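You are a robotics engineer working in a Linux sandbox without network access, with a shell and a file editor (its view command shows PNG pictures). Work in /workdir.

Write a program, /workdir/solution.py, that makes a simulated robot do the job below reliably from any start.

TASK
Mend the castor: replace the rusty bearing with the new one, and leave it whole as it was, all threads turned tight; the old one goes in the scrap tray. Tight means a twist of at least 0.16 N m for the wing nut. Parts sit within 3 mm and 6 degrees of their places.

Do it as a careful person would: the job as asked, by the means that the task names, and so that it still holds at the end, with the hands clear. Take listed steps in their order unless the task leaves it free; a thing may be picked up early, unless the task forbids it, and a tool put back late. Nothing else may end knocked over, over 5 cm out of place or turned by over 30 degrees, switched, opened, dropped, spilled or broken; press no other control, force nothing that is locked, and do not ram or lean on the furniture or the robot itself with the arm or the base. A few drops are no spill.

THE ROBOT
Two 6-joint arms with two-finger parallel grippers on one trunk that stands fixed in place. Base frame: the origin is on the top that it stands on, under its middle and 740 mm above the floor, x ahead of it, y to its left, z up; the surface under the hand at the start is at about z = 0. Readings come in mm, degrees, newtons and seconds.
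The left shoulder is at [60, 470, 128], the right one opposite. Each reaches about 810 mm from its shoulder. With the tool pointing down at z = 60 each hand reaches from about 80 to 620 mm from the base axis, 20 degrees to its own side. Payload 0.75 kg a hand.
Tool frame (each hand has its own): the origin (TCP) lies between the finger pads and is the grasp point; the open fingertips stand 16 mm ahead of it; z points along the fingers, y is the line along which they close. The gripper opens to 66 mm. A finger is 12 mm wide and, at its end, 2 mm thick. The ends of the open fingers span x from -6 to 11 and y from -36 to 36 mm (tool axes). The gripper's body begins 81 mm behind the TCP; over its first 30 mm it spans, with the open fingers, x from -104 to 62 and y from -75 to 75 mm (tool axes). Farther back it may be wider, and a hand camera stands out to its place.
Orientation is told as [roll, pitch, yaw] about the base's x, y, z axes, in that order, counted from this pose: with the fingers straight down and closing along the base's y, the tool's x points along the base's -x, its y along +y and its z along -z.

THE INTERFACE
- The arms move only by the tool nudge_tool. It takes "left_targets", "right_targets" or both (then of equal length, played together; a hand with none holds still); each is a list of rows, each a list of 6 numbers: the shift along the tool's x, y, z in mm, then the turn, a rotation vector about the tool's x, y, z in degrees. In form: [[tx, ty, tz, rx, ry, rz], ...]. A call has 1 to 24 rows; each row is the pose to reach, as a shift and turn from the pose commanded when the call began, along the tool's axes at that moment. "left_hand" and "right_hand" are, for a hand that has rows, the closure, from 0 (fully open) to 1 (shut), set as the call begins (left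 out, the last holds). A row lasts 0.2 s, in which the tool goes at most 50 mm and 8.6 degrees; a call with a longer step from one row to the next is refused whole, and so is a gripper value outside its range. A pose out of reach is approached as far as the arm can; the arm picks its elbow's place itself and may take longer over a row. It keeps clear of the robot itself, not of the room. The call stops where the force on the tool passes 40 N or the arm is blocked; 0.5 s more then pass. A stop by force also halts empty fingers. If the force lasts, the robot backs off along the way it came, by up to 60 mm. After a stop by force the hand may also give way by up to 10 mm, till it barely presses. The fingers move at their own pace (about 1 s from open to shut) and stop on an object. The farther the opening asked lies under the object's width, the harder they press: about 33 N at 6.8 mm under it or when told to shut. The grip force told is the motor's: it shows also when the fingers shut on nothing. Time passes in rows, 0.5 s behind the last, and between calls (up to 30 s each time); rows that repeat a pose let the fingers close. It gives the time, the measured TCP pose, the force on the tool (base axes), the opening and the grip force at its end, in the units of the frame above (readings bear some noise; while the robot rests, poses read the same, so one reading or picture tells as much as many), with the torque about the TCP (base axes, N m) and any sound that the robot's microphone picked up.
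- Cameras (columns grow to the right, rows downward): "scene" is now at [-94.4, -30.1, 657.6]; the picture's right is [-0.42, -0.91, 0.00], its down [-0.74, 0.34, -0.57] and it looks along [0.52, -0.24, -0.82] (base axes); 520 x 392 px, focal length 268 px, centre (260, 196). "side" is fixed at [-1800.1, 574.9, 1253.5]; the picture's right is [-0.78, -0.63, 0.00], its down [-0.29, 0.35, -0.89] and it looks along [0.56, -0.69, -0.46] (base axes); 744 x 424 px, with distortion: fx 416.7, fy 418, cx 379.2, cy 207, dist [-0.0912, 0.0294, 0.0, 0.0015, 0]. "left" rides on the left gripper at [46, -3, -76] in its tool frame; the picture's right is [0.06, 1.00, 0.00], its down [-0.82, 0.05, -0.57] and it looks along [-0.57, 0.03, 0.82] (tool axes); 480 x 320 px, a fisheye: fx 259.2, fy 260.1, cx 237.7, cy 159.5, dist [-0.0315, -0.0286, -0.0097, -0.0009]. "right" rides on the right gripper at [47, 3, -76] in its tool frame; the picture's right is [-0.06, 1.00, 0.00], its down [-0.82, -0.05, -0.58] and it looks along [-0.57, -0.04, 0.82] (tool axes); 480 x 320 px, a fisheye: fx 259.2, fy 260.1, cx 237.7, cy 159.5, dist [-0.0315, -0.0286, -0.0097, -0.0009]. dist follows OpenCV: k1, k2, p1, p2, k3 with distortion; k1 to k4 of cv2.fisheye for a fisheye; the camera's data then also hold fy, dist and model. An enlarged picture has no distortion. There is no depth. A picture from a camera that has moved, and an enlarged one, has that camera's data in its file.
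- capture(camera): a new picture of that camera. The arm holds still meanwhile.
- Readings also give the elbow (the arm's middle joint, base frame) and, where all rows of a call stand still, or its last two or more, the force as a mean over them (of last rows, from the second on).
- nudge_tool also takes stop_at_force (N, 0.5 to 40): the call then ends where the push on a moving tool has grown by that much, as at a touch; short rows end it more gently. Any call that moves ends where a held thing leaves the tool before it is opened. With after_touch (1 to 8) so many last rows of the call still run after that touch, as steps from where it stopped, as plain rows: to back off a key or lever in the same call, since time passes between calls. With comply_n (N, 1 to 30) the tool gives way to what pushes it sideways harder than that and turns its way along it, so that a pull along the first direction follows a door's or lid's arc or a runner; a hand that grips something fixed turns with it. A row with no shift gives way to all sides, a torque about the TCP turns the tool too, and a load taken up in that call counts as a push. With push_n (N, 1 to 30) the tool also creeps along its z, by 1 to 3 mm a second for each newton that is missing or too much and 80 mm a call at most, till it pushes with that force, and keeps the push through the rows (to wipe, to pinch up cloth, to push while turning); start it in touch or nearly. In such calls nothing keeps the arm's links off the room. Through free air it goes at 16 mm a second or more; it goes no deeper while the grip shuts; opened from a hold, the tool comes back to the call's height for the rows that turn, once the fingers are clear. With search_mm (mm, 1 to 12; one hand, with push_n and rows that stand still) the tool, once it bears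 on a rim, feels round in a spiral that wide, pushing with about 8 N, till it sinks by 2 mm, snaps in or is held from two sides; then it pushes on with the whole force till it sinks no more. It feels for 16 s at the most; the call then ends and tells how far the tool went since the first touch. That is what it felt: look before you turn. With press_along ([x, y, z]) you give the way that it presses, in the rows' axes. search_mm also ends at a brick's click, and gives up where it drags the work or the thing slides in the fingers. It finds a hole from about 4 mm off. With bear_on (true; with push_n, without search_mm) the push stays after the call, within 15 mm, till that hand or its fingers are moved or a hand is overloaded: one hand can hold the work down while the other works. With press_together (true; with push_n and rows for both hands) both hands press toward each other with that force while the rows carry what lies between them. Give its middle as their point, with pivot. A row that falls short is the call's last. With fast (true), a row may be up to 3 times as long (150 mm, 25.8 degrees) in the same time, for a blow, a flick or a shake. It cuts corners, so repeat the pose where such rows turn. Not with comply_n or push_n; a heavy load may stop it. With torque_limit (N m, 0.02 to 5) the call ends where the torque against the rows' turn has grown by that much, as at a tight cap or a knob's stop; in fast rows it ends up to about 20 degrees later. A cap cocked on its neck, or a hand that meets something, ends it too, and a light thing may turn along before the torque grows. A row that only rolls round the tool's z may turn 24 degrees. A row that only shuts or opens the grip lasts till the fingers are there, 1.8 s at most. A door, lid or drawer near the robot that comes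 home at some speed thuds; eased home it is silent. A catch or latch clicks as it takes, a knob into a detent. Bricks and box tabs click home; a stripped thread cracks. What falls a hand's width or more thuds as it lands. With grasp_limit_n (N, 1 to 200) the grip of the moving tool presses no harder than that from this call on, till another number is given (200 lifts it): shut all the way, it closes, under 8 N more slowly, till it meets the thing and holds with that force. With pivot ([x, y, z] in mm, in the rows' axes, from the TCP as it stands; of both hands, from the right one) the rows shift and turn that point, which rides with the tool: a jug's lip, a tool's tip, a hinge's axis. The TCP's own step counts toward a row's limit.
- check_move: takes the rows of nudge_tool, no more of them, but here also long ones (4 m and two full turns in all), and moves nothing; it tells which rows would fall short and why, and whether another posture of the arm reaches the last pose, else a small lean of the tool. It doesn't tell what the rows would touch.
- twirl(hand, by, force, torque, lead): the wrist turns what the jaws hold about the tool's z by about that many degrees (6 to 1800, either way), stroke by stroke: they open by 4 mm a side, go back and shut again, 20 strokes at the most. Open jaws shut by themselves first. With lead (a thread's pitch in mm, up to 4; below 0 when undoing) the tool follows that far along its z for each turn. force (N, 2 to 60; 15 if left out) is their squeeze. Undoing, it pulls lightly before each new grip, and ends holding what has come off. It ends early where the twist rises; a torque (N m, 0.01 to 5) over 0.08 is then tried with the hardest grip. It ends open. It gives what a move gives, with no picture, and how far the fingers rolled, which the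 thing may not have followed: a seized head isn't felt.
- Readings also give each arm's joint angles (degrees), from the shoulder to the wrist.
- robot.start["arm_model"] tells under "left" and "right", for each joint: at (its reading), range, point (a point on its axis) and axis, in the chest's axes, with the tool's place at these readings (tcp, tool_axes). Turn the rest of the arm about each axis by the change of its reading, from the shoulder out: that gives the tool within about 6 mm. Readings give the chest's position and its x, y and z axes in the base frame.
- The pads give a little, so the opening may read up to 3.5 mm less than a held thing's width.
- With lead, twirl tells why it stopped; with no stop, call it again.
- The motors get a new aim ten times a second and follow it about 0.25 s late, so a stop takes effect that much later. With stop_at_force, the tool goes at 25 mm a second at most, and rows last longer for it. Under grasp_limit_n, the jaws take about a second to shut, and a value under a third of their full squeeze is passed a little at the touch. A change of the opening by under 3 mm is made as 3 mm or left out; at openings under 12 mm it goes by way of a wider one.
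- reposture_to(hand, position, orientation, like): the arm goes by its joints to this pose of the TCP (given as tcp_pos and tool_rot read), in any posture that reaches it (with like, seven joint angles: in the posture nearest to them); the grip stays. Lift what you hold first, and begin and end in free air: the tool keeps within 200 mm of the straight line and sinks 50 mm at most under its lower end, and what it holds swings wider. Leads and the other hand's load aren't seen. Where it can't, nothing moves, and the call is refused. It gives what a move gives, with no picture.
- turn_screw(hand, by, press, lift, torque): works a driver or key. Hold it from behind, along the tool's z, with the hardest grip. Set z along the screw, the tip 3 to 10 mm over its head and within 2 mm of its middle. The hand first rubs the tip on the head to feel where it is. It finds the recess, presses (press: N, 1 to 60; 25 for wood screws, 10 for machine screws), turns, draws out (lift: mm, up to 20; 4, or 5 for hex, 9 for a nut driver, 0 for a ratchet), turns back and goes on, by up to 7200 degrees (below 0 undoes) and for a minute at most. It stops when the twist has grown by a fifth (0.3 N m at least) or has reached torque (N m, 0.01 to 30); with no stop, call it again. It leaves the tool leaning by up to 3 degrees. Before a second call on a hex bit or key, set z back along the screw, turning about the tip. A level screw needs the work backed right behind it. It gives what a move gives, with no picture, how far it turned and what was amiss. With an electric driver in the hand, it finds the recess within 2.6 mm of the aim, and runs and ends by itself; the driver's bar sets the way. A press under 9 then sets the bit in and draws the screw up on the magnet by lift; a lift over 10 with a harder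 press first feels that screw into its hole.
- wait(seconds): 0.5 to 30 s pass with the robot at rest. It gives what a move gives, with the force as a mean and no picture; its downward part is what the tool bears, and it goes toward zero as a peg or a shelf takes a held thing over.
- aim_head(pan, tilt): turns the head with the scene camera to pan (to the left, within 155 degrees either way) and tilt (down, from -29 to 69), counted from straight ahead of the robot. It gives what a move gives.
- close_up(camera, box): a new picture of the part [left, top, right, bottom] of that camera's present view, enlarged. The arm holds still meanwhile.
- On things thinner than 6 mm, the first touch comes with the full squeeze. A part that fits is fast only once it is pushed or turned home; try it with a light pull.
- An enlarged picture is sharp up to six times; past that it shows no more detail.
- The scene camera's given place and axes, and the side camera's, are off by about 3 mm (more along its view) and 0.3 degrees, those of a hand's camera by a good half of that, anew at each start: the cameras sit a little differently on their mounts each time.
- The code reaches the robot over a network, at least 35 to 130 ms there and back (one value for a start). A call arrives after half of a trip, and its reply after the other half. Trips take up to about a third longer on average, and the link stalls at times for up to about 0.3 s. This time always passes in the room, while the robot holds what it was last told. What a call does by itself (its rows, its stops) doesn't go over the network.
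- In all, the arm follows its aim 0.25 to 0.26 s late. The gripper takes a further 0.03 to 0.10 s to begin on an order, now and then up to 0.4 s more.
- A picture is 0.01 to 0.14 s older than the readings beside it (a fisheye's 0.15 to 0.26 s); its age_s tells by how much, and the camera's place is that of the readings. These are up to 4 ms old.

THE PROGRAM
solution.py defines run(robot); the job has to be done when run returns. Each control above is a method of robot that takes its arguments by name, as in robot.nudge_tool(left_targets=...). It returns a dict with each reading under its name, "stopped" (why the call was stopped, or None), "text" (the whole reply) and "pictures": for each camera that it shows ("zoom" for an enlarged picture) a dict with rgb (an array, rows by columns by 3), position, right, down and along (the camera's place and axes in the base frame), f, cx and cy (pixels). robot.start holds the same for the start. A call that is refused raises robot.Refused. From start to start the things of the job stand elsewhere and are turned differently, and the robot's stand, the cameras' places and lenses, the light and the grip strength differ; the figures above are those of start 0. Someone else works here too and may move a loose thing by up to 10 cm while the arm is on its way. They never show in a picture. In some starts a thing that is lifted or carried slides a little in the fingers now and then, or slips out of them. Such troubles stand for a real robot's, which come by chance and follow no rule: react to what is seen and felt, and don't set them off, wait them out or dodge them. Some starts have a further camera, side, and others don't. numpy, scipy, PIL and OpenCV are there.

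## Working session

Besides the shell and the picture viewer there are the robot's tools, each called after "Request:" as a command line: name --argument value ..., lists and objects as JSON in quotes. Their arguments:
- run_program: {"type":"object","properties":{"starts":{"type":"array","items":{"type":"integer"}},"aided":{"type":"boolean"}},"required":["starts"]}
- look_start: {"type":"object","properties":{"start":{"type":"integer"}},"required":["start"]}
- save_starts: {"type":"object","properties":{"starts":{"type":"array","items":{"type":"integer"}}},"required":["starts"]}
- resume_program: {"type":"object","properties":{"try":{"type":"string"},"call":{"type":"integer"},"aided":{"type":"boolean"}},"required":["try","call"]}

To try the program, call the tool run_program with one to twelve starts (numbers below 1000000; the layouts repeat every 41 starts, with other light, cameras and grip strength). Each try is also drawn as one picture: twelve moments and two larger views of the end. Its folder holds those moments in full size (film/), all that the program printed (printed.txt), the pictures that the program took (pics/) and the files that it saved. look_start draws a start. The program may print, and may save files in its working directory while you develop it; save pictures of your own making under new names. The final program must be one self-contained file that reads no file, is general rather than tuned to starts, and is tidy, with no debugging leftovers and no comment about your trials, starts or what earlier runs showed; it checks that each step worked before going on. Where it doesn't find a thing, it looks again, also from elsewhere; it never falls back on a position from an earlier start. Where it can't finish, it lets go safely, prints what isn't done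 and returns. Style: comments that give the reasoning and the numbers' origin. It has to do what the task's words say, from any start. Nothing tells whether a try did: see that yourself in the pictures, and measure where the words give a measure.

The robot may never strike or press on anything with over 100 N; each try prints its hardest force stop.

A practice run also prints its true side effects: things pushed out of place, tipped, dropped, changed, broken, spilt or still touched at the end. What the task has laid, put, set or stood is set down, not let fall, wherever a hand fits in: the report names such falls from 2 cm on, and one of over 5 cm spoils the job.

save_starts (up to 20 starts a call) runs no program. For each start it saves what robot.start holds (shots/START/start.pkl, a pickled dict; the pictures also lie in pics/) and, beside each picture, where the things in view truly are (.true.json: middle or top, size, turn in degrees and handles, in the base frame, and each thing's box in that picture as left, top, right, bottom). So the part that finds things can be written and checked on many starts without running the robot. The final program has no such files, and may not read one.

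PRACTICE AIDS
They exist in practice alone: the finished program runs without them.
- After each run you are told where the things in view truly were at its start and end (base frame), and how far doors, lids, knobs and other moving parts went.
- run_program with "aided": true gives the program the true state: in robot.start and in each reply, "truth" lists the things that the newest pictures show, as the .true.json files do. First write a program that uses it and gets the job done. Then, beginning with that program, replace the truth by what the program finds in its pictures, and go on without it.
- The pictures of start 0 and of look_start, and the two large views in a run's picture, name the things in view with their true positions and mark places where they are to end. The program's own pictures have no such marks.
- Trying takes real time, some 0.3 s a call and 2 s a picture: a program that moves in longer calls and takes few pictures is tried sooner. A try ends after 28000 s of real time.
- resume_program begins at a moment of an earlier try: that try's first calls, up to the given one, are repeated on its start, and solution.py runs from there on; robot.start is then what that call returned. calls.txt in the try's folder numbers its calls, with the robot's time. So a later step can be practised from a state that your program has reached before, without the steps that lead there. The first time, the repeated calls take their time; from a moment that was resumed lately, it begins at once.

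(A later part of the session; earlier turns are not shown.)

```bash
cd /workdir; cut -c1-200 runs/088_start370/notes.txt | grep -v -E "fit_perched|fit .* gauge.* q 0\.[0-4]" | head -110
```

```text
[636] == STEP steel sleeve lost -> on the castor t 1045 cpu 1
[637]   fit 0 sight<gauge Turned q 0.64 moved [ 0.7 -0.3  0.  -0.8  1.  -0. ] p [338.7  63.8   0. ] tilt 1.3
[637]   fit 0 sight<gauge Turned q 0.64 moved [ 0.3  0.7 -0.6 -3.1  0.1  0. ] p [340.9  58.3  -0.3] tilt 3.1
[637]   fit 0 sight<gauge Turned q 0.65 moved [-0.2  0.1  0.2 -0.5 -0.1  0. ] p [341.  57.  -0.] tilt 3.6
[637]   fit 0 sight<gauge Turned q 0.67 moved [ 1.   0.1  0.3 -2.2  2.6 -0. ] p [334.7  60.2   0.6] tilt 3.4
[637]   fit 0 sight<gauge Turned q 0.67 moved [ 0.  -0.   0.1  0.   0.2 -0. ] p [334.3  60.2   0.7] tilt 3.5
[637]   shift l [-18.  -11.    1.9] [-1.9 -0.8 -0. ]
[637]   colour left steel sleeve True 0.19 0.15 4.61 share 1.00
[637] == STEP steel sleeve stem -> on the castor t 1045 cpu 3
[638]   fit 1 sight<gauge Turned q 0.70 moved [-0.2  0.5 -0.3 -1.5 -0.8  0. ] p [343.   62.6  -0.2] tilt 1.7
[638]   shift l [-13.9 -13.    2.2] [-1.2  1.   0. ]
[638]   colour left steel sleeve True 0.19 0.15 4.63 share 1.00
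[639]     l roll<grip_on_stem 2 tip [340.9  62.8 246.8] F [ 0. -1. -3.] Tz -0.16 gap 65.90 j7 26 
[640]     l line<reach 4 tip [331.   69.2 246.6] F [  9. -11.   5.] Tz -0.11 gap 65.90 j7 27 
[641]   fit 2 sight_ring<grip_on_stem steel sleeve q 0.90 moved [ 0.4  0.  -0.8 -0.2 -0.2 -0. ] p [340.8  65.7 208.6] tilt 48.8 TRUE [339.0, 76.0, 217.0] 195.00 -91.00 51
[641]   shift l [-14.1 -13.2   3. ] [-1.   1.2  0. ]
[642]     l line<reach 5 tip [330.1  70.7 215.6] F [  8. -11.   5.] Tz 0.14 gap 65.90 j7 27 
[643]     l trim<reach 3 tip [330.9  70.7 215. ] F [ 3. -5.  1.] Tz 0.11 gap 65.90 j7 27 
[644]     l take<grip_on_stem 1 tip [330.6  70.4 213.8] F [ 2. -1. -1.] Tz 0.09 gap 20.50 j7 27 
[645]     l line<rise 4 tip [331.1  70.3 229. ] F [-7. 11. -7.] Tz 0.10 gap 20.50 j7 27 
[646]   fit 3 check_load<shed steel sleeve q 0.80 moved [ 1.   0.1 -1.8 -0.5  2.8 -1.8] p [341.2  65.3 222.3] tilt 46.2 TRUE [340.0, 77.0, 232.0] 210.00 -94.00 51
[646]   fit 3 shed<draw_off dust cover q 0.89 moved [ 0.  -0.2  0.1  0.1  0.   0. ] p [341.6  65.8 145.1] tilt 0.1 TRUE [351.0, 70.0, 151.0] 145.00 -150.00 0
[647]     l line<rise 3 tip [330.8  71.  241.2] F [-7. 10. -8.] Tz 0.06 gap 20.50 j7 27 
[647] == STEP steel sleeve held -> on the castor t 1059 cpu 5
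[648]     l swing<travel 8 tip [249.1 114.2 254.6] F [ 5. -9.  4.] Tz -0.10 gap 20.50 j7 34 
[649]     l swing<travel 16 tip [361.7 297.6  81.2] F [-11.   5.  -2.] Tz 0.10 gap 20.50 j7 -2 
[650]   fit 4 check_load<check_ground steel sleeve q 0.97 moved [-0.5 -0.1 -0.7 -3.7 -1.5  0. ] p [364.4 295.3  67.8] tilt 4.3 TRUE [378.0, 301.0, 76.0] 60.00 -84.00 5
[651]     l line<reach 6 tip [365.2 300.5  24.6] F [ 2. -0.  2.] Tz -0.07 gap 20.50 j7 -1 
[652]     l press<sink 8 tip [365.  300.3  21.6] F [ 2. -0.  5.] Tz -0.03 gap 20.50 j7 -0 3
[653]     l press<sink 8 tip [364.9 300.4  21.6] F [ 3. -0.  6.] Tz -0.06 gap 20.50 j7 -0 3
[654]     l open<set_down 1 tip [364.1 300.9  19.4] F [1. 0. 2.] Tz -0.02 gap 34.60 j7 -0 
[655]     l line<set_down 5 tip [384.1 289.3  23.6] F [-10.   7.   2.] Tz 0.10 gap 34.60 j7 -0 
[656]     l line<rise 8 tip [384.5 289.3  80. ] F [ 0.  1. -5.] Tz 0.08 gap 34.60 j7 -1 
[657]     l open<set_down 1 tip [384.5 289.2  81.1] F [ 1. -1. -4.] Tz 0.04 gap 65.90 j7 -1 
[658]     l swing<travel 17 tip [235.4 377.4 307.6] F [ 2. -4.  4.] Tz 0.18 gap 65.90 j7 -4 
[661]   fit 6 find_tray<take_stock Box q 0.88 moved [-0.3  0.3  0.  -0.  -0.  -0. ] p [ 315.9 -233.5    0. ] tilt 0.0 yaw 90
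[662]   fit 7 identify<search_view steel sleeve q 0.90 moved [ 8.5  5.4  1.6 -0.3 -0.2 -0. ] p [370.  296.3   1.6] tilt 0.4 TRUE [381.0, 304.0, 15.0] 0.00 -85.00 0
[662]   fit 7 identify<search_view steel sleeve q 0.91 moved [ 0.1  0.1 -0.2 -0.  -0.  -0. ] p [370.1 296.4   1.5] tilt 0.4 TRUE [381.0, 304.0, 15.0] 0.00 -85.00 0
[662]   fit 7 identify<search_view steel sleeve q 0.90 moved [ 0.1  0.  -0.1 -0.   0.  -0. ] p [370.2 296.4   1.4] tilt 0.4 TRUE [381.0, 304.0, 15.0] 0.00 -85.00 0
[662]   colour scene steel sleeve True 0.19 0.13 4.89 share 0.78
[662] == STEP steel sleeve lying -> on the castor t 1083 cpu 6
[663]     l swing<travel 16 tip [369.8 300.3  73.1] F [2. 1. 4.] Tz -0.06 gap 65.90 j7 -0 
[664]   fit 8 spot_lying<pick_up steel sleeve q 0.79 moved [-6.5  0.4  1.6  0.6  1.6  0. ] p [364.2 297.6   1.6] tilt 1.7 TRUE [381.0, 304.0, 15.0] 0.00 -85.00 0
[664]   colour left steel sleeve True 0.20 0.15 4.69 share 1.00
[664]   shift l [-12.8  -8.6   1.6] [-3.8 -2.9 -0.1]
[665]     l line<reach 6 tip [368.9 298.4  36.6] F [2. 0. 4.] Tz -0.13 gap 65.90 j7 0 
[666]     l trim<reach 4 tip [367.3 298.5  35.7] F [-8.  3. -0.] Tz -0.03 gap 65.90 j7 0 
[667]   fit 9 pick_up<advance steel sleeve q 0.78 moved [-1.3  0.3  0.4 -0.3  0.1  0. ] p [369.8 297.3   0.4] tilt 0.3 TRUE [381.0, 304.0, 15.0] 0.00 -85.00 0
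[667]   shift l [-11.5  -9.    1.2] [-3.6 -3.  -0.1]
[668]     l trim<reach 3 tip [370.6 297.3  38.2] F [-8.  3.  0.] Tz 0.01 gap 65.90 j7 0 
[669]     l line<reach 4 tip [371.6 295.6  14.4] F [ 2. -2.  4.] Tz -0.09 gap 65.90 j7 0 
[670]     l trim<reach 3 tip [370.9 297.3  12.9] F [ 2. -1.  4.] Tz -0.07 gap 65.90 j7 0 
[671]     l trim<reach 3 tip [369.6 298.3  11.8] F [-3.  1.  1.] Tz -0.08 gap 65.90 j7 0 
[672]     l take<lift 1 tip [369.8 298.3  11.9] F [-3.  2. -0.] Tz -0.04 gap 20.20 j7 0 
[673]     l line<rise 6 tip [367.8 299.4  68.9] F [-1. -2. -7.] Tz 0.06 gap 19.40 j7 -0 
[673] == STEP steel sleeve held -> on the castor t 1100 cpu 6
[674]     l swing<travel 7 tip [362.2 299.1 139.7] F [-1. -1. -7.] Tz 0.10 gap 19.40 j7 -1 
[675]     l swing<travel 15 tip [341.3  67.7 251.6] F [-3.  4. -2.] Tz 0.15 gap 19.40 j7 -2 
[676]   fit 10 check_load<check_grip steel sleeve q 0.87 moved [ 0.5 -0.4 -0.3 -1.6 -1.6 -0. ] p [343.   65.4 239.3] tilt 2.0 TRUE [351.0, 69.0, 254.0] 238.00 -124.00 2
[676]   fit 10 sight<put_on Turned q 0.77 moved [ 0.2  0.4  0.   0.2 -0.1  0. ] p [341.2  67.2   0. ] tilt 0.2
[676]   shift l [-15.6 -10.    1.9] [-2.8  0.2  0. ]
[677]     l line<reach 5 tip [338.6  65.9 229.4] F [-4.  3. -1.] Tz 0.09 gap 19.40 j7 -2 
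[678]     l trim<reach 4 tip [339.8  67.8 229.1] F [-4.  2. -2.] Tz 0.14 gap 19.40 j7 -2 
[679]     l trim<reach 4 tip [341.   69.5 232.6] F [-2.  4. -1.] Tz -0.12 gap 19.40 j7 -2 
[680]     l trim<reach 4 tip [340.5  68.1 230.6] F [-2.  2. -1.] Tz 0.06 gap 19.40 j7 -2 
[681]   fit 11 check_load<check_grip steel sleeve q 0.79 moved [-0.3 -0.1 -0.3 -0.1 -0.1 -0. ] p [341.5  65.9 217.9] tilt 0.5 TRUE [351.0, 70.0, 232.0] 217.00 -124.00 0
[681]   fit 11 sight<poise Turned q 0.81 moved [-0.5  0.1  0.  -0.2 -0.3  0. ] p [341.1  65.7   0. ] tilt 0.3
[681]   shift l [-14.7 -10.3   1.9] [-2.6  0.5  0. ]
[682]     l trim<reach 4 tip [338.7  68.7 230.2] F [-6.  7. -7.] Tz 0.08 gap 19.40 j7 -2 
[683]     l trim<reach 4 tip [339.4  69.1 230.6] F [-5.  8. -6.] Tz 0.05 gap 19.40 j7 -2 
[684]   fit 12 check_load<check_grip steel sleeve q 0.77 moved [ 0.2  0.1  0.1 -0.  -0.2 -0. ] p [340.5  67.1 218. ] tilt 1.3 TRUE [349.0, 71.0, 232.0] 217.00 -124.00 1
[684]   fit 12 sight<poise Turned q 0.77 moved [ 0.3  0.1 -0.  -0.3 -0.3  0. ] p [341.9  65.3   0. ] tilt 0.5
[684]   shift l [-14.5 -10.9   1.9] [-2.3  0.8  0. ]
[685]     l line<thread_on 6 tip [341.   67.5 211.3] F [  9. -11.   4.] Tz -0.11 gap 19.40 j7 -2 
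[686]     l press<force_along 13 tip [340.7  67.1 172.7] F [  9. -10.   3.] Tz -0.12 gap 19.40 j7 -2 4
[687]     l press<force_along 6 tip [340.4  67.1 169.9] F [ 6. -7.  8.] Tz -0.10 gap 19.40 j7 -2 4
[688]     l press<put_on 6 tip [340.4  67.1 169.8] F [ 4. -6.  9.] Tz -0.10 gap 19.40 j7 -2 3
[689] STOP stopped in row 1 (left hand): the force on the tool changed by as much as was asked; the commanded pose now lies on the row's line, as far along as the tool got
[689]     l relax<put_on 1 tip [339.9  67.5 169.7] F [-3.  5. -4.] Tz 0.03 gap 19.40 j7 -2 
[690]     l open<let_go 1 tip [340.7  67.4 169.8] F [ 1. -4.  2.] Tz 0.00 gap 65.90 j7 -2 
[691]     l line<rise 7 tip [340.   68.4 197.7] F [-8. 11. -6.] Tz 0.04 gap 65.90 j7 -2 
[692]   fit 13 sight<gauge Turned q 0.76 moved [ 1.  -1.5 -0.1  0.2  0.2 -0. ] p [341.2  65.2  -0.1] tilt 0.3
[692]   shift l [-15.7  -9.3   2. ] [-2.4  0.6  0. ]
[692]   fit 13 gauge<let_go steel sleeve q 0.63 moved [-0.7  1.2  0.7 -0.1  0.4  0. ] p [340.   67.4 157.9] tilt 0.4 TRUE [350.0, 71.0, 172.0] 157.00 -124.00 0
[692]   fit 13 gauge<let_go steel sleeve q 0.85 moved [-0.7  1.7  1.1  1.2  0.4  0. ] p [340.1  68.3 158.3] tilt 1.3 TRUE [350.0, 71.0, 172.0] 157.00 -124.00 0
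[692]   fit 13 gauge<let_go steel sleeve q 0.85 moved [-0.6  1.7  1.1  1.3  0.4  0. ] p [340.1  68.2 158.1] tilt 1.3 TRUE [350.0, 71.0, 172.0] 157.00 -124.00 0
[692]   fit 13 gauge<let_go steel sleeve q 0.83 moved [-1.2  2.4 -1.   0.3  0.2  0. ] p [339.6  68.7 160. ] tilt 0.4 TRUE [350.0, 71.0, 172.0] 157.00 -124.00 0
[692]   fit 13 gauge<let_go steel sleeve q 0.51 moved [-1.   2.  -0.6  4.1  2.9  0. ] p [339.1  69.3 168.5] tilt 5.0 TRUE [350.0, 71.0, 172.0] 157.00 -124.00 0
[692]   colour left steel sleeve True 0.19 0.15 4.78 share 1.00
[692]   fit 13 sight<gauge Turned q 0.69 moved [-0.1 -0.  -0.   0.1  0.2 -0. ] p [340.2  66.4  -0. ] tilt 0.2
[692]   shift l [-15.8  -9.2   2. ] [-2.5  0.4  0. ]
```

```bash
cd /workdir; cp -r src dev/src_bak13; cat src/*.py > solution.py; python /tmp/lint.py; awk 'length>120' solution.py; python -m pyflakes solution.py 2>&1 | head; python -c "import runpy; print(runpy.run_path('solution.py')['run'])"; grep -n -E "open\(|truth|pickle|import " solution.py | grep -v "arm.open\|self.open\|def open"; md5sum solution.py
```

```text
never used run
never used __call__
never used run
attrs never read set()
blank runs []
python3.13: No module named pyflakes
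<function run at 0x7fe4ad6a6e80>
7:import contextlib
8:import itertools
10:import cv2
11:import numpy as np
12:from scipy import ndimage
13:from scipy.spatial.transform import Rotation
79d703cca22c0bff9e57c5573783f528  solution.py
```

Request:
run_program --starts '[381,382,383,384,385,386,387,388,389,390,391,392]'

```text
start 381: the program ran to its end; ended at 1101 s after 699 calls; force stops 0; side effects: none; picture: runs/089_start381/film.png
truly, at the start (base frame, mm): new bearing middle [136.0, -169.0, 5.0], turned 174.0 degrees; top race middle [300.0, 20.0, 141.0], turned -90.0 degrees; dust cover middle [300.0, 20.0, 151.0], turned -90.0 degrees; steel sleeve middle [300.0, 20.0, 172.0], turned -90.0 degrees; red bumper middle [300.0, 20.0, 168.0], turned -90.0 degrees; thick washer middle [300.0, 20.0, 190.0], turned -90.0 degrees; wing nut middle [300.0, 20.0, 206.0], turned -90.0 degrees; rusty bearing middle [300.0, 20.0, 133.0], turned -90.0 degrees; castor scrap top [302.0, -206.0, 4.0], turned 121.0 degrees; letter o tile middle [270.0, 465.0, 29.0], turned -90.0 degrees; figure nine tile middle [270.0, 535.0, 29.0], turned -90.0 degrees; figure one tile middle [355.0, 535.0, 29.0], turned -90.0 degrees; rupee tile middle [185.0, 465.0, 29.0], turned -90.0 degrees; letter y tile middle [185.0, 535.0, 29.0], turned -90.0 degrees; letter i tile middle [270.0, 605.0, 29.0], turned -90.0 degrees; tile stand middle [270.0, 535.0, 8.0], turned -90.0 degrees
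truly, at the end (base frame, mm): new bearing middle [300.0, 20.0, 133.0], turned -165.0 degrees; top race middle [300.0, 21.0, 141.0], turned -89.0 degrees; dust cover middle [300.0, 21.0, 151.0], turned -92.0 degrees; steel sleeve middle [300.0, 21.0, 172.0], turned -92.0 degrees; red bumper middle [300.0, 21.0, 168.0], turned -92.0 degrees; thick washer middle [300.0, 21.0, 190.0], turned -97.0 degrees; wing nut middle [300.0, 20.0, 206.0], turned 116.0 degrees; rusty bearing middle [299.0, -199.0, 9.0], turned 82.0 degrees; castor scrap top [300.0, -200.0, 4.0], turned 121.0 degrees; letter o tile middle [270.0, 465.0, 29.0], turned -90.0 degrees; rupee tile middle [185.0, 465.0, 29.0], turned -90.0 degrees; figure nine tile middle [270.0, 535.0, 29.0], turned -90.0 degrees; letter y tile middle [185.0, 535.0, 29.0], turned -90.0 degrees; figure one tile middle [355.0, 535.0, 29.0], turned -90.0 degrees; tile stand middle [270.0, 535.0, 8.0], turned -90.0 degrees; scrap tray middle [300.0, -200.0, 14.0], turned 121.0 degrees
Putting the red bumper on the castor: the castor doesn't look as it should
The castor is mended, and the rusty bearing lies in the scrap tray.

start 382: the program ran to its end; ended at 1159 s after 725 calls; force stops 0; side effects: none; picture: runs/089_start382/film.png
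truly, at the start (base frame, mm): new bearing middle [116.0, 50.0, 5.0], turned 70.0 degrees; top race middle [350.0, 70.0, 141.0], turned -90.0 degrees; dust cover middle [350.0, 70.0, 151.0], turned -90.0 degrees; steel sleeve middle [350.0, 70.0, 172.0], turned -90.0 degrees; red bumper middle [350.0, 70.0, 168.0], turned -90.0 degrees; thick washer middle [350.0, 70.0, 190.0], turned -90.0 degrees; wing nut middle [350.0, 70.0, 206.0], turned -90.0 degrees; rusty bearing middle [350.0, 70.0, 133.0], turned -90.0 degrees; castor scrap top [330.0, -230.0, 4.0], turned -90.0 degrees; letter o tile middle [320.0, 515.0, 29.0], turned -90.0 degrees; rupee tile middle [235.0, 515.0, 29.0], turned -90.0 degrees; figure nine tile middle [320.0, 585.0, 29.0], turned -90.0 degrees; letter y tile middle [235.0, 585.0, 29.0], turned -90.0 degrees; figure one tile middle [405.0, 585.0, 29.0], turned -90.0 degrees; tile stand middle [320.0, 585.0, 8.0], turned -90.0 degrees; letter i tile middle [320.0, 655.0, 29.0], turned -90.0 degrees
truly, at the end (base frame, mm): new bearing middle [351.0, 70.0, 133.0], turned 113.0 degrees; top race middle [350.0, 71.0, 141.0], turned -90.0 degrees; dust cover middle [349.0, 71.0, 151.0], turned -89.0 degrees; steel sleeve middle [350.0, 71.0, 172.0], turned -73.0 degrees; red bumper middle [351.0, 71.0, 168.0], turned -92.0 degrees; thick washer middle [350.0, 71.0, 190.0], turned -89.0 degrees; wing nut middle [350.0, 70.0, 206.0], turned 123.0 degrees; rusty bearing middle [325.0, -227.0, 9.0], turned 178.0 degrees; castor scrap top [325.0, -227.0, 4.0], turned -90.0 degrees; rupee tile middle [235.0, 515.0, 29.0], turned -90.0 degrees; letter o tile middle [320.0, 515.0, 29.0], turned -90.0 degrees; letter y tile middle [235.0,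 585.0, 29.0], turned -90.0 degrees; scrap tray middle [325.0, -227.0, 14.0], turned -90.0 degrees; figure nine tile middle [320.0, 585.0, 29.0], turned -90.0 degrees; tile stand middle [320.0, 585.0, 8.0], turned -90.0 degrees; figure one tile middle [405.0, 585.0, 29.0], turned -90.0 degrees
Putting the wing nut on the castor: the wing nut can't be lined up
The castor is mended, and the rusty bearing lies in the scrap tray.

start 383: the program ran to its end; ended at 1289 s after 789 calls; force stops 0; side effects: none; picture: runs/089_start383/film.png
truly, at the start (base frame, mm): new bearing middle [184.0, -38.0, 5.0], turned 144.0 degrees; top race middle [300.0, 20.0, 141.0], turned -90.0 degrees; dust cover middle [300.0, 20.0, 151.0], turned -90.0 degrees; steel sleeve middle [300.0, 20.0, 172.0], turned -90.0 degrees; red bumper middle [300.0, 20.0, 168.0], turned -90.0 degrees; thick washer middle [300.0, 20.0, 190.0], turned -90.0 degrees; wing nut middle [300.0, 20.0, 206.0], turned -90.0 degrees; rusty bearing middle [300.0, 20.0, 133.0], turned -90.0 degrees; castor scrap top [280.0, -280.0, 4.0], turned -90.0 degrees; letter o tile middle [270.0, 465.0, 29.0], turned -90.0 degrees; figure nine tile middle [270.0, 535.0, 29.0], turned -90.0 degrees; figure one tile middle [355.0, 535.0, 29.0], turned -90.0 degrees; rupee tile middle [185.0, 465.0, 29.0], turned -90.0 degrees; letter y tile middle [185.0, 535.0, 29.0], turned -90.0 degrees; letter i tile middle [270.0, 605.0, 29.0], turned -90.0 degrees; tile stand middle [270.0, 535.0, 8.0], turned -90.0 degrees
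truly, at the end (base frame, mm): new bearing middle [300.0, 19.0, 133.0], turned 133.0 degrees; top race middle [300.0, 21.0, 141.0], turned -77.0 degrees; dust cover middle [300.0, 21.0, 151.0], turned -77.0 degrees; steel sleeve middle [300.0, 21.0, 172.0], turned -83.0 degrees; red bumper middle [300.0, 21.0, 168.0], turned -92.0 degrees; thick washer middle [300.0, 20.0, 190.0], turned -99.0 degrees; wing nut middle [300.0, 20.0, 206.0], turned 119.0 degrees; rusty bearing middle [273.0, -276.0, 9.0], turned 130.0 degrees; castor scrap top [280.0, -280.0, 4.0], turned -90.0 degrees; letter o tile middle [270.0, 465.0, 29.0], turned -90.0 degrees; rupee tile middle [185.0, 465.0, 29.0], turned -90.0 degrees; figure nine tile middle [270.0, 535.0, 29.0], turned -90.0 degrees; letter y tile middle [185.0, 535.0, 29.0], turned -90.0 degrees; scrap tray middle [280.0, -280.0, 14.0], turned -90.0 degrees; figure one tile middle [355.0, 535.0, 29.0], turned -90.0 degrees; tile stand middle [270.0, 535.0, 8.0], turned -90.0 degrees
Putting the wing nut on the castor: the wing nut can't be lined up
The castor is mended, and the rusty bearing lies in the scrap tray.

start 384: the program ran to its end; ended at 1209 s after 785 calls; force stops 0; side effects: none; picture: runs/089_start384/film.png
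truly, at the start (base frame, mm): new bearing middle [154.0, -48.0, 5.0], turned 122.0 degrees; top race middle [300.0, 20.0, 141.0], turned -90.0 degrees; dust cover middle [300.0, 20.0, 151.0], turned -90.0 degrees; red bumper middle [300.0, 20.0, 168.0], turned -90.0 degrees; thick washer middle [300.0, 20.0, 190.0], turned -90.0 degrees; wing nut middle [300.0, 20.0, 206.0], turned -90.0 degrees; rusty bearing middle [300.0, 20.0, 133.0], turned -90.0 degrees; castor scrap top [280.0, -280.0, 4.0], turned -90.0 degrees; letter o tile middle [270.0, 465.0, 29.0], turned -90.0 degrees; figure nine tile middle [270.0, 535.0, 29.0], turned -90.0 degrees; figure one tile middle [355.0, 535.0, 29.0], turned -90.0 degrees; rupee tile middle [185.0, 465.0, 29.0], turned -90.0 degrees; letter y tile middle [185.0, 535.0, 29.0], turned -90.0 degrees; letter i tile middle [270.0, 605.0, 29.0], turned -90.0 degrees; tile stand middle [270.0, 535.0, 8.0], turned -90.0 degrees; letter p tile middle [185.0, 605.0, 29.0], turned -90.0 degrees
truly, at the end (base frame, mm): new bearing middle [300.0, 19.0, 133.0], turned 133.0 degrees; top race middle [300.0, 21.0, 141.0], turned -87.0 degrees; dust cover middle [300.0, 20.0, 151.0], turned -86.0 degrees; red bumper middle [299.0, 21.0, 168.0], turned -90.0 degrees; thick washer middle [299.0, 21.0, 190.0], turned -97.0 degrees; wing nut middle [300.0, 20.0, 206.0], turned 119.0 degrees; rusty bearing middle [276.0, -280.0, 9.0], turned -177.0 degrees; castor scrap top [280.0, -280.0, 4.0], turned -90.0 degrees; letter o tile middle [270.0, 465.0, 29.0], turned -90.0 degrees; rupee tile middle [185.0, 465.0, 29.0], turned -90.0 degrees; figure nine tile middle [270.0, 535.0, 29.0], turned -90.0 degrees; letter y tile middle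 [185.0, 535.0, 29.0], turned -90.0 degrees; scrap tray middle [280.0, -280.0, 14.0], turned -90.0 degrees; tile stand middle [270.0, 535.0, 8.0], turned -90.0 degrees; figure one tile middle [355.0, 535.0, 29.0], turned -90.0 degrees; letter i tile middle [270.0, 605.0, 29.0], turned -90.0 degrees
Putting the red bumper on the castor: the red bumper can't be lined up
The castor is mended, and the rusty bearing lies in the scrap tray.

start 385: the program ran to its end; ended at 1253 s after 735 calls; force stops 0; side effects: none; picture: runs/089_start385/film.png
truly, at the start (base frame, mm): new bearing middle [178.0, -24.0, 5.0], turned -37.0 degrees; top race middle [300.0, 70.0, 141.0], turned -90.0 degrees; dust cover middle [300.0, 70.0, 151.0], turned -90.0 degrees; steel sleeve middle [300.0, 70.0, 172.0], turned -90.0 degrees; red bumper middle [300.0, 70.0, 168.0], turned -90.0 degrees; thick washer middle [300.0, 70.0, 190.0], turned -90.0 degrees; wing nut middle [300.0, 70.0, 206.0], turned -90.0 degrees; rusty bearing middle [300.0, 70.0, 133.0], turned -90.0 degrees; castor scrap top [177.0, -197.0, 4.0], turned 62.0 degrees; letter o tile middle [270.0, 515.0, 29.0], turned -90.0 degrees; figure nine tile middle [270.0, 585.0, 29.0], turned -90.0 degrees; rupee tile middle [185.0, 515.0, 29.0], turned -90.0 degrees; figure one tile middle [355.0, 585.0, 29.0], turned -90.0 degrees; letter y tile middle [185.0, 585.0, 29.0], turned -90.0 degrees; tile stand middle [270.0, 585.0, 8.0], turned -90.0 degrees; valve ball middle [360.0, -650.0, 44.0], turned -90.0 degrees
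truly, at the end (base frame, mm): new bearing middle [300.0, 69.0, 133.0], turned -18.0 degrees; top race middle [299.0, 71.0, 141.0], turned -90.0 degrees; dust cover middle [299.0, 71.0, 151.0], turned -90.0 degrees; steel sleeve middle [300.0, 71.0, 172.0], turned -84.0 degrees; red bumper middle [299.0, 70.0, 168.0], turned -90.0 degrees; thick washer middle [300.0, 71.0, 190.0], turned -97.0 degrees; wing nut middle [300.0, 70.0, 206.0], turned 117.0 degrees; rusty bearing middle [180.0, -197.0, 9.0], turned 47.0 degrees; castor scrap top [177.0, -197.0, 4.0], turned 62.0 degrees; letter o tile middle [270.0, 515.0, 29.0], turned -90.0 degrees; rupee tile middle [185.0, 515.0, 29.0], turned -90.0 degrees; leaflet middle [470.0, -234.0, 133.0], turned -98.0 degrees; figure nine tile middle [270.0, 585.0, 29.0], turned -90.0 degrees; letter y tile middle [185.0, 585.0, 29.0], turned -90.0 degrees; scrap tray middle [177.0, -197.0, 14.0], turned 62.0 degrees; figure one tile middle [355.0, 585.0, 29.0], turned -90.0 degrees
Putting the thick washer aside: the thick washer has left the fingers
Putting the rusty bearing in the scrap tray: the rusty bearing has left the fingers
The castor is mended, and the rusty bearing lies in the scrap tray.

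start 386: the program ran to its end; ended at 1191 s after 713 calls; force stops 0; side effects: none; picture: runs/089_start386/film.png
truly, at the start (base frame, mm): new bearing middle [275.0, -222.0, 5.0], turned 163.0 degrees; top race middle [350.0, -30.0, 141.0], turned -90.0 degrees; dust cover middle [350.0, -30.0, 151.0], turned -90.0 degrees; steel sleeve middle [350.0, -30.0, 172.0], turned -90.0 degrees; red bumper middle [350.0, -30.0, 168.0], turned -90.0 degrees; thick washer middle [350.0, -30.0, 190.0], turned -90.0 degrees; wing nut middle [350.0, -30.0, 206.0], turned -90.0 degrees; rusty bearing middle [350.0, -30.0, 133.0], turned -90.0 degrees; castor scrap top [330.0, -330.0, 4.0], turned -90.0 degrees; figure nine tile middle [320.0, 485.0, 29.0], turned -90.0 degrees; letter o tile middle [320.0, 415.0, 29.0], turned -90.0 degrees; letter y tile middle [235.0, 485.0, 29.0], turned -90.0 degrees; letter i tile middle [320.0, 555.0, 29.0], turned -90.0 degrees; rupee tile middle [235.0, 415.0, 29.0], turned -90.0 degrees; figure one tile middle [405.0, 485.0, 29.0], turned -90.0 degrees; letter p tile middle [235.0, 555.0, 29.0], turned -90.0 degrees
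truly, at the end (base frame, mm): new bearing middle [350.0, -29.0, 133.0], turned 133.0 degrees; top race middle [350.0, -31.0, 141.0], turned -89.0 degrees; dust cover middle [350.0, -30.0, 151.0], turned -110.0 degrees; steel sleeve middle [350.0, -30.0, 172.0], turned -99.0 degrees; red bumper middle [350.0, -31.0, 168.0], turned -89.0 degrees; thick washer middle [350.0, -31.0, 190.0], turned -88.0 degrees; wing nut middle [350.0, -30.0, 206.0], turned 34.0 degrees; rusty bearing middle [326.0, -332.0, 9.0], turned -18.0 degrees; castor scrap top [325.0, -327.0, 4.0], turned -90.0 degrees; rupee tile middle [235.0, 415.0, 29.0], turned -90.0 degrees; letter o tile middle [320.0, 415.0, 29.0], turned -90.0 degrees; letter y tile middle [235.0, 485.0, 29.0], turned -90.0 degrees; figure nine tile middle [320.0, 485.0, 29.0], turned -90.0 degrees; scrap tray middle [325.0, -327.0, 14.0], turned -90.0 degrees; tile stand middle [320.0, 485.0, 8.0], turned -90.0 degrees; letter p tile middle [235.0, 555.0, 29.0], turned -90.0 degrees
Putting the wing nut aside: the wing nut has left the fingers
The castor is mended, and the rusty bearing lies in the scrap tray.

start 387: the program ran to its end; ended at 1228 s after 762 calls; force stops 0; side effects: none; picture: runs/089_start387/film.png
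truly, at the start (base frame, mm): new bearing middle [223.0, 47.0, 5.0], turned -89.0 degrees; top race middle [350.0, 70.0, 141.0], turned -90.0 degrees; dust cover middle [350.0, 70.0, 151.0], turned -90.0 degrees; steel sleeve middle [350.0, 70.0, 172.0], turned -90.0 degrees; red bumper middle [350.0, 70.0, 168.0], turned -90.0 degrees; thick washer middle [350.0, 70.0, 190.0], turned -90.0 degrees; wing nut middle [350.0, 70.0, 206.0], turned -90.0 degrees; rusty bearing middle [350.0, 70.0, 133.0], turned -90.0 degrees; castor scrap top [247.0, -207.0, 4.0], turned -46.0 degrees; letter o tile middle [320.0, 515.0, 29.0], turned -90.0 degrees; rupee tile middle [235.0, 515.0, 29.0], turned -90.0 degrees; figure nine tile middle [320.0, 585.0, 29.0], turned -90.0 degrees; letter y tile middle [235.0, 585.0, 29.0], turned -90.0 degrees; figure one tile middle [405.0, 585.0, 29.0], turned -90.0 degrees; tile stand middle [320.0, 585.0, 8.0], turned -90.0 degrees; letter i tile middle [320.0, 655.0, 29.0], turned -90.0 degrees
truly, at the end (base frame, mm): new bearing middle [351.0, 70.0, 133.0], turned -69.0 degrees; top race middle [350.0, 71.0, 141.0], turned -89.0 degrees; dust cover middle [350.0, 69.0, 151.0], turned -75.0 degrees; steel sleeve middle [350.0, 70.0, 172.0], turned -75.0 degrees; red bumper middle [350.0, 70.0, 168.0], turned -92.0 degrees; thick washer middle [350.0, 71.0, 190.0], turned -88.0 degrees; wing nut middle [350.0, 70.0, 206.0], turned 126.0 degrees; rusty bearing middle [252.0, -216.0, 9.0], turned 103.0 degrees; castor scrap top [251.0, -211.0, 4.0], turned -46.0 degrees; rupee tile middle [235.0, 515.0, 29.0], turned -90.0 degrees; letter o tile middle [320.0, 515.0, 29.0], turned -90.0 degrees; letter y tile middle [235.0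, 585.0, 29.0], turned -90.0 degrees; scrap tray middle [251.0, -211.0, 14.0], turned -46.0 degrees; figure nine tile middle [320.0, 585.0, 29.0], turned -90.0 degrees; tile stand middle [320.0, 585.0, 8.0], turned -90.0 degrees; figure one tile middle [405.0, 585.0, 29.0], turned -90.0 degrees
The castor is mended, and the rusty bearing lies in the scrap tray.

start 388: the program ran to its end; ended at 1187 s after 729 calls; force stops 0; side effects: none; picture: runs/089_start388/film.png
truly, at the start (base frame, mm): new bearing middle [213.0, -17.0, 5.0], turned -177.0 degrees; top race middle [350.0, 70.0, 141.0], turned -90.0 degrees; dust cover middle [350.0, 70.0, 151.0], turned -90.0 degrees; red bumper middle [350.0, 70.0, 168.0], turned -90.0 degrees; thick washer middle [350.0, 70.0, 190.0], turned -90.0 degrees; wing nut middle [350.0, 70.0, 206.0], turned -90.0 degrees; rusty bearing middle [350.0, 70.0, 133.0], turned -90.0 degrees; castor scrap top [330.0, -230.0, 4.0], turned -90.0 degrees; valve ball middle [410.0, -650.0, 44.0], turned -90.0 degrees; green pump head middle [277.0, -660.0, 14.0], turned -90.0 degrees; pump spring middle [410.0, -705.0, 34.0], turned -90.0 degrees; scrap tray middle [330.0, -230.0, 14.0], turned -90.0 degrees; screw collar middle [290.0, -745.0, 14.0], turned -90.0 degrees; draining block middle [410.0, -735.0, 20.0], turned -90.0 degrees; leaflet middle [562.0, -240.0, 133.0], turned -98.0 degrees; pump plunger middle [410.0, -760.0, 41.0], turned -90.0 degrees
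truly, at the end (base frame, mm): new bearing middle [349.0, 70.0, 133.0], turned -159.0 degrees; top race middle [350.0, 69.0, 141.0], turned -90.0 degrees; dust cover middle [350.0, 70.0, 151.0], turned -89.0 degrees; steel sleeve middle [350.0, 70.0, 172.0], turned -82.0 degrees; red bumper middle [350.0, 70.0, 168.0], turned -97.0 degrees; thick washer middle [350.0, 71.0, 190.0], turned -90.0 degrees; wing nut middle [350.0, 70.0, 206.0], turned 125.0 degrees; rusty bearing middle [322.0, -230.0, 9.0], turned 138.0 degrees; castor scrap top [323.0, -230.0, 4.0], turned -90.0 degrees; rupee tile middle [235.0, 515.0, 29.0], turned -90.0 degrees; letter o tile middle [320.0, 515.0, 29.0], turned -90.0 degrees; letter y tile middle [235.0, 585.0, 29.0], turned -90.0 degrees; scrap tray middle [323.0, -230.0, 14.0], turned -90.0 degrees; figure nine tile middle [320.0, 585.0, 29.0], turned -90.0 degrees; tile stand middle [320.0, 585.0, 8.0], turned -90.0 degrees; figure one tile middle [405.0, 585.0, 29.0], turned -90.0 degrees
Putting the thick washer on the castor: the thick washer has left the fingers
Putting the thick washer on the castor: the thick washer has left the fingers
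The castor is mended, and the rusty bearing lies in the scrap tray.

start 389: the program ran to its end; ended at 1327 s after 819 calls; force stops 1, the hardest at 40 N; side effects: none; picture: runs/089_start389/film.png
truly, at the start (base frame, mm): new bearing middle [183.0, -54.0, 5.0], turned 91.0 degrees; top race middle [400.0, 70.0, 141.0], turned -90.0 degrees; dust cover middle [400.0, 70.0, 151.0], turned -90.0 degrees; steel sleeve middle [400.0, 70.0, 172.0], turned -90.0 degrees; red bumper middle [400.0, 70.0, 168.0], turned -90.0 degrees; thick washer middle [400.0, 70.0, 190.0], turned -90.0 degrees; wing nut middle [400.0, 70.0, 206.0], turned -90.0 degrees; rusty bearing middle [400.0, 70.0, 133.0], turned -90.0 degrees; castor scrap top [380.0, -230.0, 4.0], turned -90.0 degrees; green pump head middle [327.0, -660.0, 14.0], turned -90.0 degrees; valve ball middle [460.0, -650.0, 44.0], turned -90.0 degrees; scrap tray middle [380.0, -230.0, 14.0], turned -90.0 degrees; pump spring middle [460.0, -705.0, 34.0], turned -90.0 degrees; screw collar middle [340.0, -745.0, 14.0], turned -90.0 degrees; draining block middle [460.0, -735.0, 20.0], turned -90.0 degrees; pump plunger middle [460.0, -760.0, 41.0], turned -90.0 degrees
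truly, at the end (base frame, mm): new bearing middle [401.0, 69.0, 133.0], turned 117.0 degrees; top race middle [400.0, 70.0, 141.0], turned -92.0 degrees; dust cover middle [400.0, 69.0, 151.0], turned -62.0 degrees; red bumper middle [399.0, 71.0, 168.0], turned -125.0 degrees; thick washer middle [400.0, 71.0, 190.0], turned -83.0 degrees; wing nut middle [400.0, 70.0, 206.0], turned 129.0 degrees; rusty bearing middle [383.0, -232.0, 9.0], turned 129.0 degrees; castor scrap top [380.0, -230.0, 4.0], turned -90.0 degrees; rupee tile middle [285.0, 515.0, 29.0], turned -90.0 degrees; letter o tile middle [370.0, 515.0, 29.0], turned -90.0 degrees; letter y tile middle [285.0, 585.0, 29.0], turned -90.0 degrees; scrap tray middle [380.0, -230.0, 14.0], turned -90.0 degrees; figure nine tile middle [370.0, 585.0, 29.0], turned -90.0 degrees; tile stand middle [370.0, 585.0, 8.0], turned -90.0 degrees; letter p tile middle [285.0, 655.0, 29.0], turned -90.0 degrees; figure one tile middle [455.0, 585.0, 29.0], turned -90.0 degrees
Putting the new bearing on the castor: stopped in row 6 (left hand): the force on the tool passed its limit at 40 N (the readings are from after the stop); the commanded pose is now the measured one
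Putting the steel sleeve on the castor: the steel sleeve has left the fingers
Putting the red bumper on the castor: the red bumper has turned in the fingers
The castor is mended, and the rusty bearing lies in the scrap tray.

start 390: the program ran to its end; ended at 1217 s after 726 calls; force stops 0; side effects: none; picture: runs/089_start390/film.png
truly, at the start (base frame, mm): new bearing middle [266.0, -150.0, 5.0], turned 5.0 degrees; top race middle [300.0, 20.0, 141.0], turned -90.0 degrees; dust cover middle [300.0, 20.0, 151.0], turned -90.0 degrees; red bumper middle [300.0, 20.0, 168.0], turned -90.0 degrees; thick washer middle [300.0, 20.0, 190.0], turned -90.0 degrees; wing nut middle [300.0, 20.0, 206.0], turned -90.0 degrees; rusty bearing middle [300.0, 20.0, 133.0], turned -90.0 degrees; castor scrap top [127.0, -191.0, 4.0], turned -39.0 degrees; letter o tile middle [270.0, 465.0, 29.0], turned -90.0 degrees; figure nine tile middle [270.0, 535.0, 29.0], turned -90.0 degrees; figure one tile middle [355.0, 535.0, 29.0], turned -90.0 degrees; rupee tile middle [185.0, 465.0, 29.0], turned -90.0 degrees; letter y tile middle [185.0, 535.0, 29.0], turned -90.0 degrees; tile stand middle [270.0, 535.0, 8.0], turned -90.0 degrees; letter i tile middle [270.0, 605.0, 29.0], turned -90.0 degrees; leaflet middle [499.0, -366.0, 133.0], turned -100.0 degrees
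truly, at the end (base frame, mm): new bearing middle [300.0, 19.0, 133.0], turned 101.0 degrees; top race middle [300.0, 21.0, 141.0], turned -79.0 degrees; dust cover middle [300.0, 21.0, 151.0], turned -85.0 degrees; red bumper middle [300.0, 21.0, 168.0], turned -90.0 degrees; thick washer middle [299.0, 21.0, 190.0], turned -98.0 degrees; wing nut middle [300.0, 20.0, 206.0], turned 117.0 degrees; rusty bearing middle [126.0, -192.0, 9.0], turned -157.0 degrees; castor scrap top [127.0, -191.0, 4.0], turned -39.0 degrees; letter o tile middle [270.0, 465.0, 29.0], turned -90.0 degrees; rupee tile middle [185.0, 465.0, 29.0], turned -90.0 degrees; figure nine tile middle [270.0, 535.0, 29.0], turned -90.0 degrees; letter y tile middle [185.0, 535.0, 29.0], turned -90.0 degrees; figure one tile middle [355.0, 535.0, 29.0], turned -90.0 degrees; leaflet middle [499.0, -366.0, 133.0], turned -100.0 degrees; tile stand middle [270.0, 535.0, 8.0], turned -90.0 degrees; letter i tile middle [270.0, 605.0, 29.0], turned -90.0 degrees
The castor is mended, and the rusty bearing lies in the scrap tray.

start 391: the program ran to its end; ended at 1240 s after 757 calls; force stops 0; side effects: none; picture: runs/089_start391/film.png
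truly, at the start (base frame, mm): new bearing middle [251.0, -108.0, 5.0], turned -120.0 degrees; top race middle [350.0, 70.0, 141.0], turned -90.0 degrees; dust cover middle [350.0, 70.0, 151.0], turned -90.0 degrees; red bumper middle [350.0, 70.0, 168.0], turned -90.0 degrees; thick washer middle [350.0, 70.0, 190.0], turned -90.0 degrees; wing nut middle [350.0, 70.0, 206.0], turned -90.0 degrees; rusty bearing middle [350.0, 70.0, 133.0], turned -90.0 degrees; castor scrap top [330.0, -230.0, 4.0], turned -90.0 degrees; letter o tile middle [320.0, 515.0, 29.0], turned -90.0 degrees; rupee tile middle [235.0, 515.0, 29.0], turned -90.0 degrees; figure nine tile middle [320.0, 585.0, 29.0], turned -90.0 degrees; letter y tile middle [235.0, 585.0, 29.0], turned -90.0 degrees; figure one tile middle [405.0, 585.0, 29.0], turned -90.0 degrees; tile stand middle [320.0, 585.0, 8.0], turned -90.0 degrees; letter i tile middle [320.0, 655.0, 29.0], turned -90.0 degrees; letter p tile middle [235.0, 655.0, 29.0], turned -90.0 degrees
truly, at the end (base frame, mm): new bearing middle [350.0, 69.0, 133.0], turned -100.0 degrees; top race middle [350.0, 70.0, 141.0], turned -70.0 degrees; dust cover middle [350.0, 70.0, 151.0], turned -76.0 degrees; steel sleeve middle [349.0, 70.0, 172.0], turned -76.0 degrees; red bumper middle [349.0, 71.0, 168.0], turned -129.0 degrees; thick washer middle [349.0, 70.0, 190.0], turned -90.0 degrees; wing nut middle [350.0, 70.0, 206.0], turned 128.0 degrees; rusty bearing middle [321.0, -226.0, 9.0], turned 139.0 degrees; castor scrap top [323.0, -230.0, 4.0], turned -90.0 degrees; rupee tile middle [235.0, 515.0, 29.0], turned -90.0 degrees; letter o tile middle [320.0, 515.0, 29.0], turned -90.0 degrees; letter y tile middle [235.0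, 585.0, 29.0], turned -90.0 degrees; figure nine tile middle [320.0, 585.0, 29.0], turned -90.0 degrees; scrap tray middle [323.0, -230.0, 14.0], turned -90.0 degrees; tile stand middle [320.0, 585.0, 8.0], turned -90.0 degrees; figure one tile middle [405.0, 585.0, 29.0], turned -90.0 degrees
Putting the rusty bearing in the scrap tray: the rusty bearing has left the fingers
Putting the rusty bearing in the scrap tray: the rusty bearing has moved
Putting the top race on the castor: the top race isn't under the hand
Putting the red bumper on the castor: the red bumper has left the fingers
Putting the thick washer on the castor: the thick washer has left the fingers
The castor is mended, and the rusty bearing lies in the scrap tray.

start 392: the program ran to its end; ended at 1073 s after 666 calls; force stops 0; side effects: none; picture: runs/089_start392/film.png
truly, at the start (base frame, mm): new bearing middle [212.0, -82.0, 5.0], turned -143.0 degrees; top race middle [300.0, 70.0, 141.0], turned -90.0 degrees; dust cover middle [300.0, 70.0, 151.0], turned -90.0 degrees; steel sleeve middle [300.0, 70.0, 172.0], turned -90.0 degrees; red bumper middle [300.0, 70.0, 168.0], turned -90.0 degrees; thick washer middle [300.0, 70.0, 190.0], turned -90.0 degrees; wing nut middle [300.0, 70.0, 206.0], turned -90.0 degrees; rusty bearing middle [300.0, 70.0, 133.0], turned -90.0 degrees; castor scrap top [280.0, -230.0, 4.0], turned -90.0 degrees; letter o tile middle [270.0, 515.0, 29.0], turned -90.0 degrees; figure nine tile middle [270.0, 585.0, 29.0], turned -90.0 degrees; rupee tile middle [185.0, 515.0, 29.0], turned -90.0 degrees; figure one tile middle [355.0, 585.0, 29.0], turned -90.0 degrees; letter y tile middle [185.0, 585.0, 29.0], turned -90.0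 degrees; tile stand middle [270.0, 585.0, 8.0], turned -90.0 degrees; scrap tray middle [280.0, -230.0, 14.0], turned -90.0 degrees
truly, at the end (base frame, mm): new bearing middle [300.0, 69.0, 133.0], turned -106.0 degrees; top race middle [300.0, 70.0, 142.0], turned -77.0 degrees; dust cover middle [300.0, 71.0, 152.0], turned -79.0 degrees; steel sleeve middle [299.0, 70.0, 173.0], turned -81.0 degrees; red bumper middle [299.0, 70.0, 169.0], turned -89.0 degrees; thick washer middle [300.0, 71.0, 191.0], turned -97.0 degrees; wing nut middle [300.0, 70.0, 206.0], turned -62.0 degrees; rusty bearing middle [277.0, -228.0, 9.0], turned 121.0 degrees; castor scrap top [280.0, -230.0, 4.0], turned -90.0 degrees; letter o tile middle [270.0, 515.0, 29.0], turned -90.0 degrees; rupee tile middle [185.0, 515.0, 29.0], turned -90.0 degrees; scrap tray middle [280.0, -230.0, 14.0], turned -90.0 degrees; figure nine tile middle [270.0, 585.0, 29.0], turned -90.0 degrees; letter y tile middle [185.0, 585.0, 29.0], turned -90.0 degrees; figure one tile middle [355.0, 585.0, 29.0], turned -90.0 degrees; tile stand middle [270.0, 585.0, 8.0], turned -90.0 degrees
The castor is mended, and the rusty bearing lies in the scrap tray.
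```

```bash
cd /workdir; ls runs/089_start392 runs/089_start392/film; for r in 386 392 387; do echo == $r; grep -n "torque_limit" runs/089_start$r/calls.txt | tail -6 | cut -c1-420; done
```

```text
runs/089_start392:
calls.txt
film
film.png
pics
printed.txt
solution.py

runs/089_start392/film:
00_0s.png
01_35s.png
02_80s.png
03_115s.png
04_162s.png
05_260s.png
06_362s.png
07_567s.png
08_674s.png
09_790s.png
10_973s.png
11_1073s.png
== 386
== 392
== 387
```

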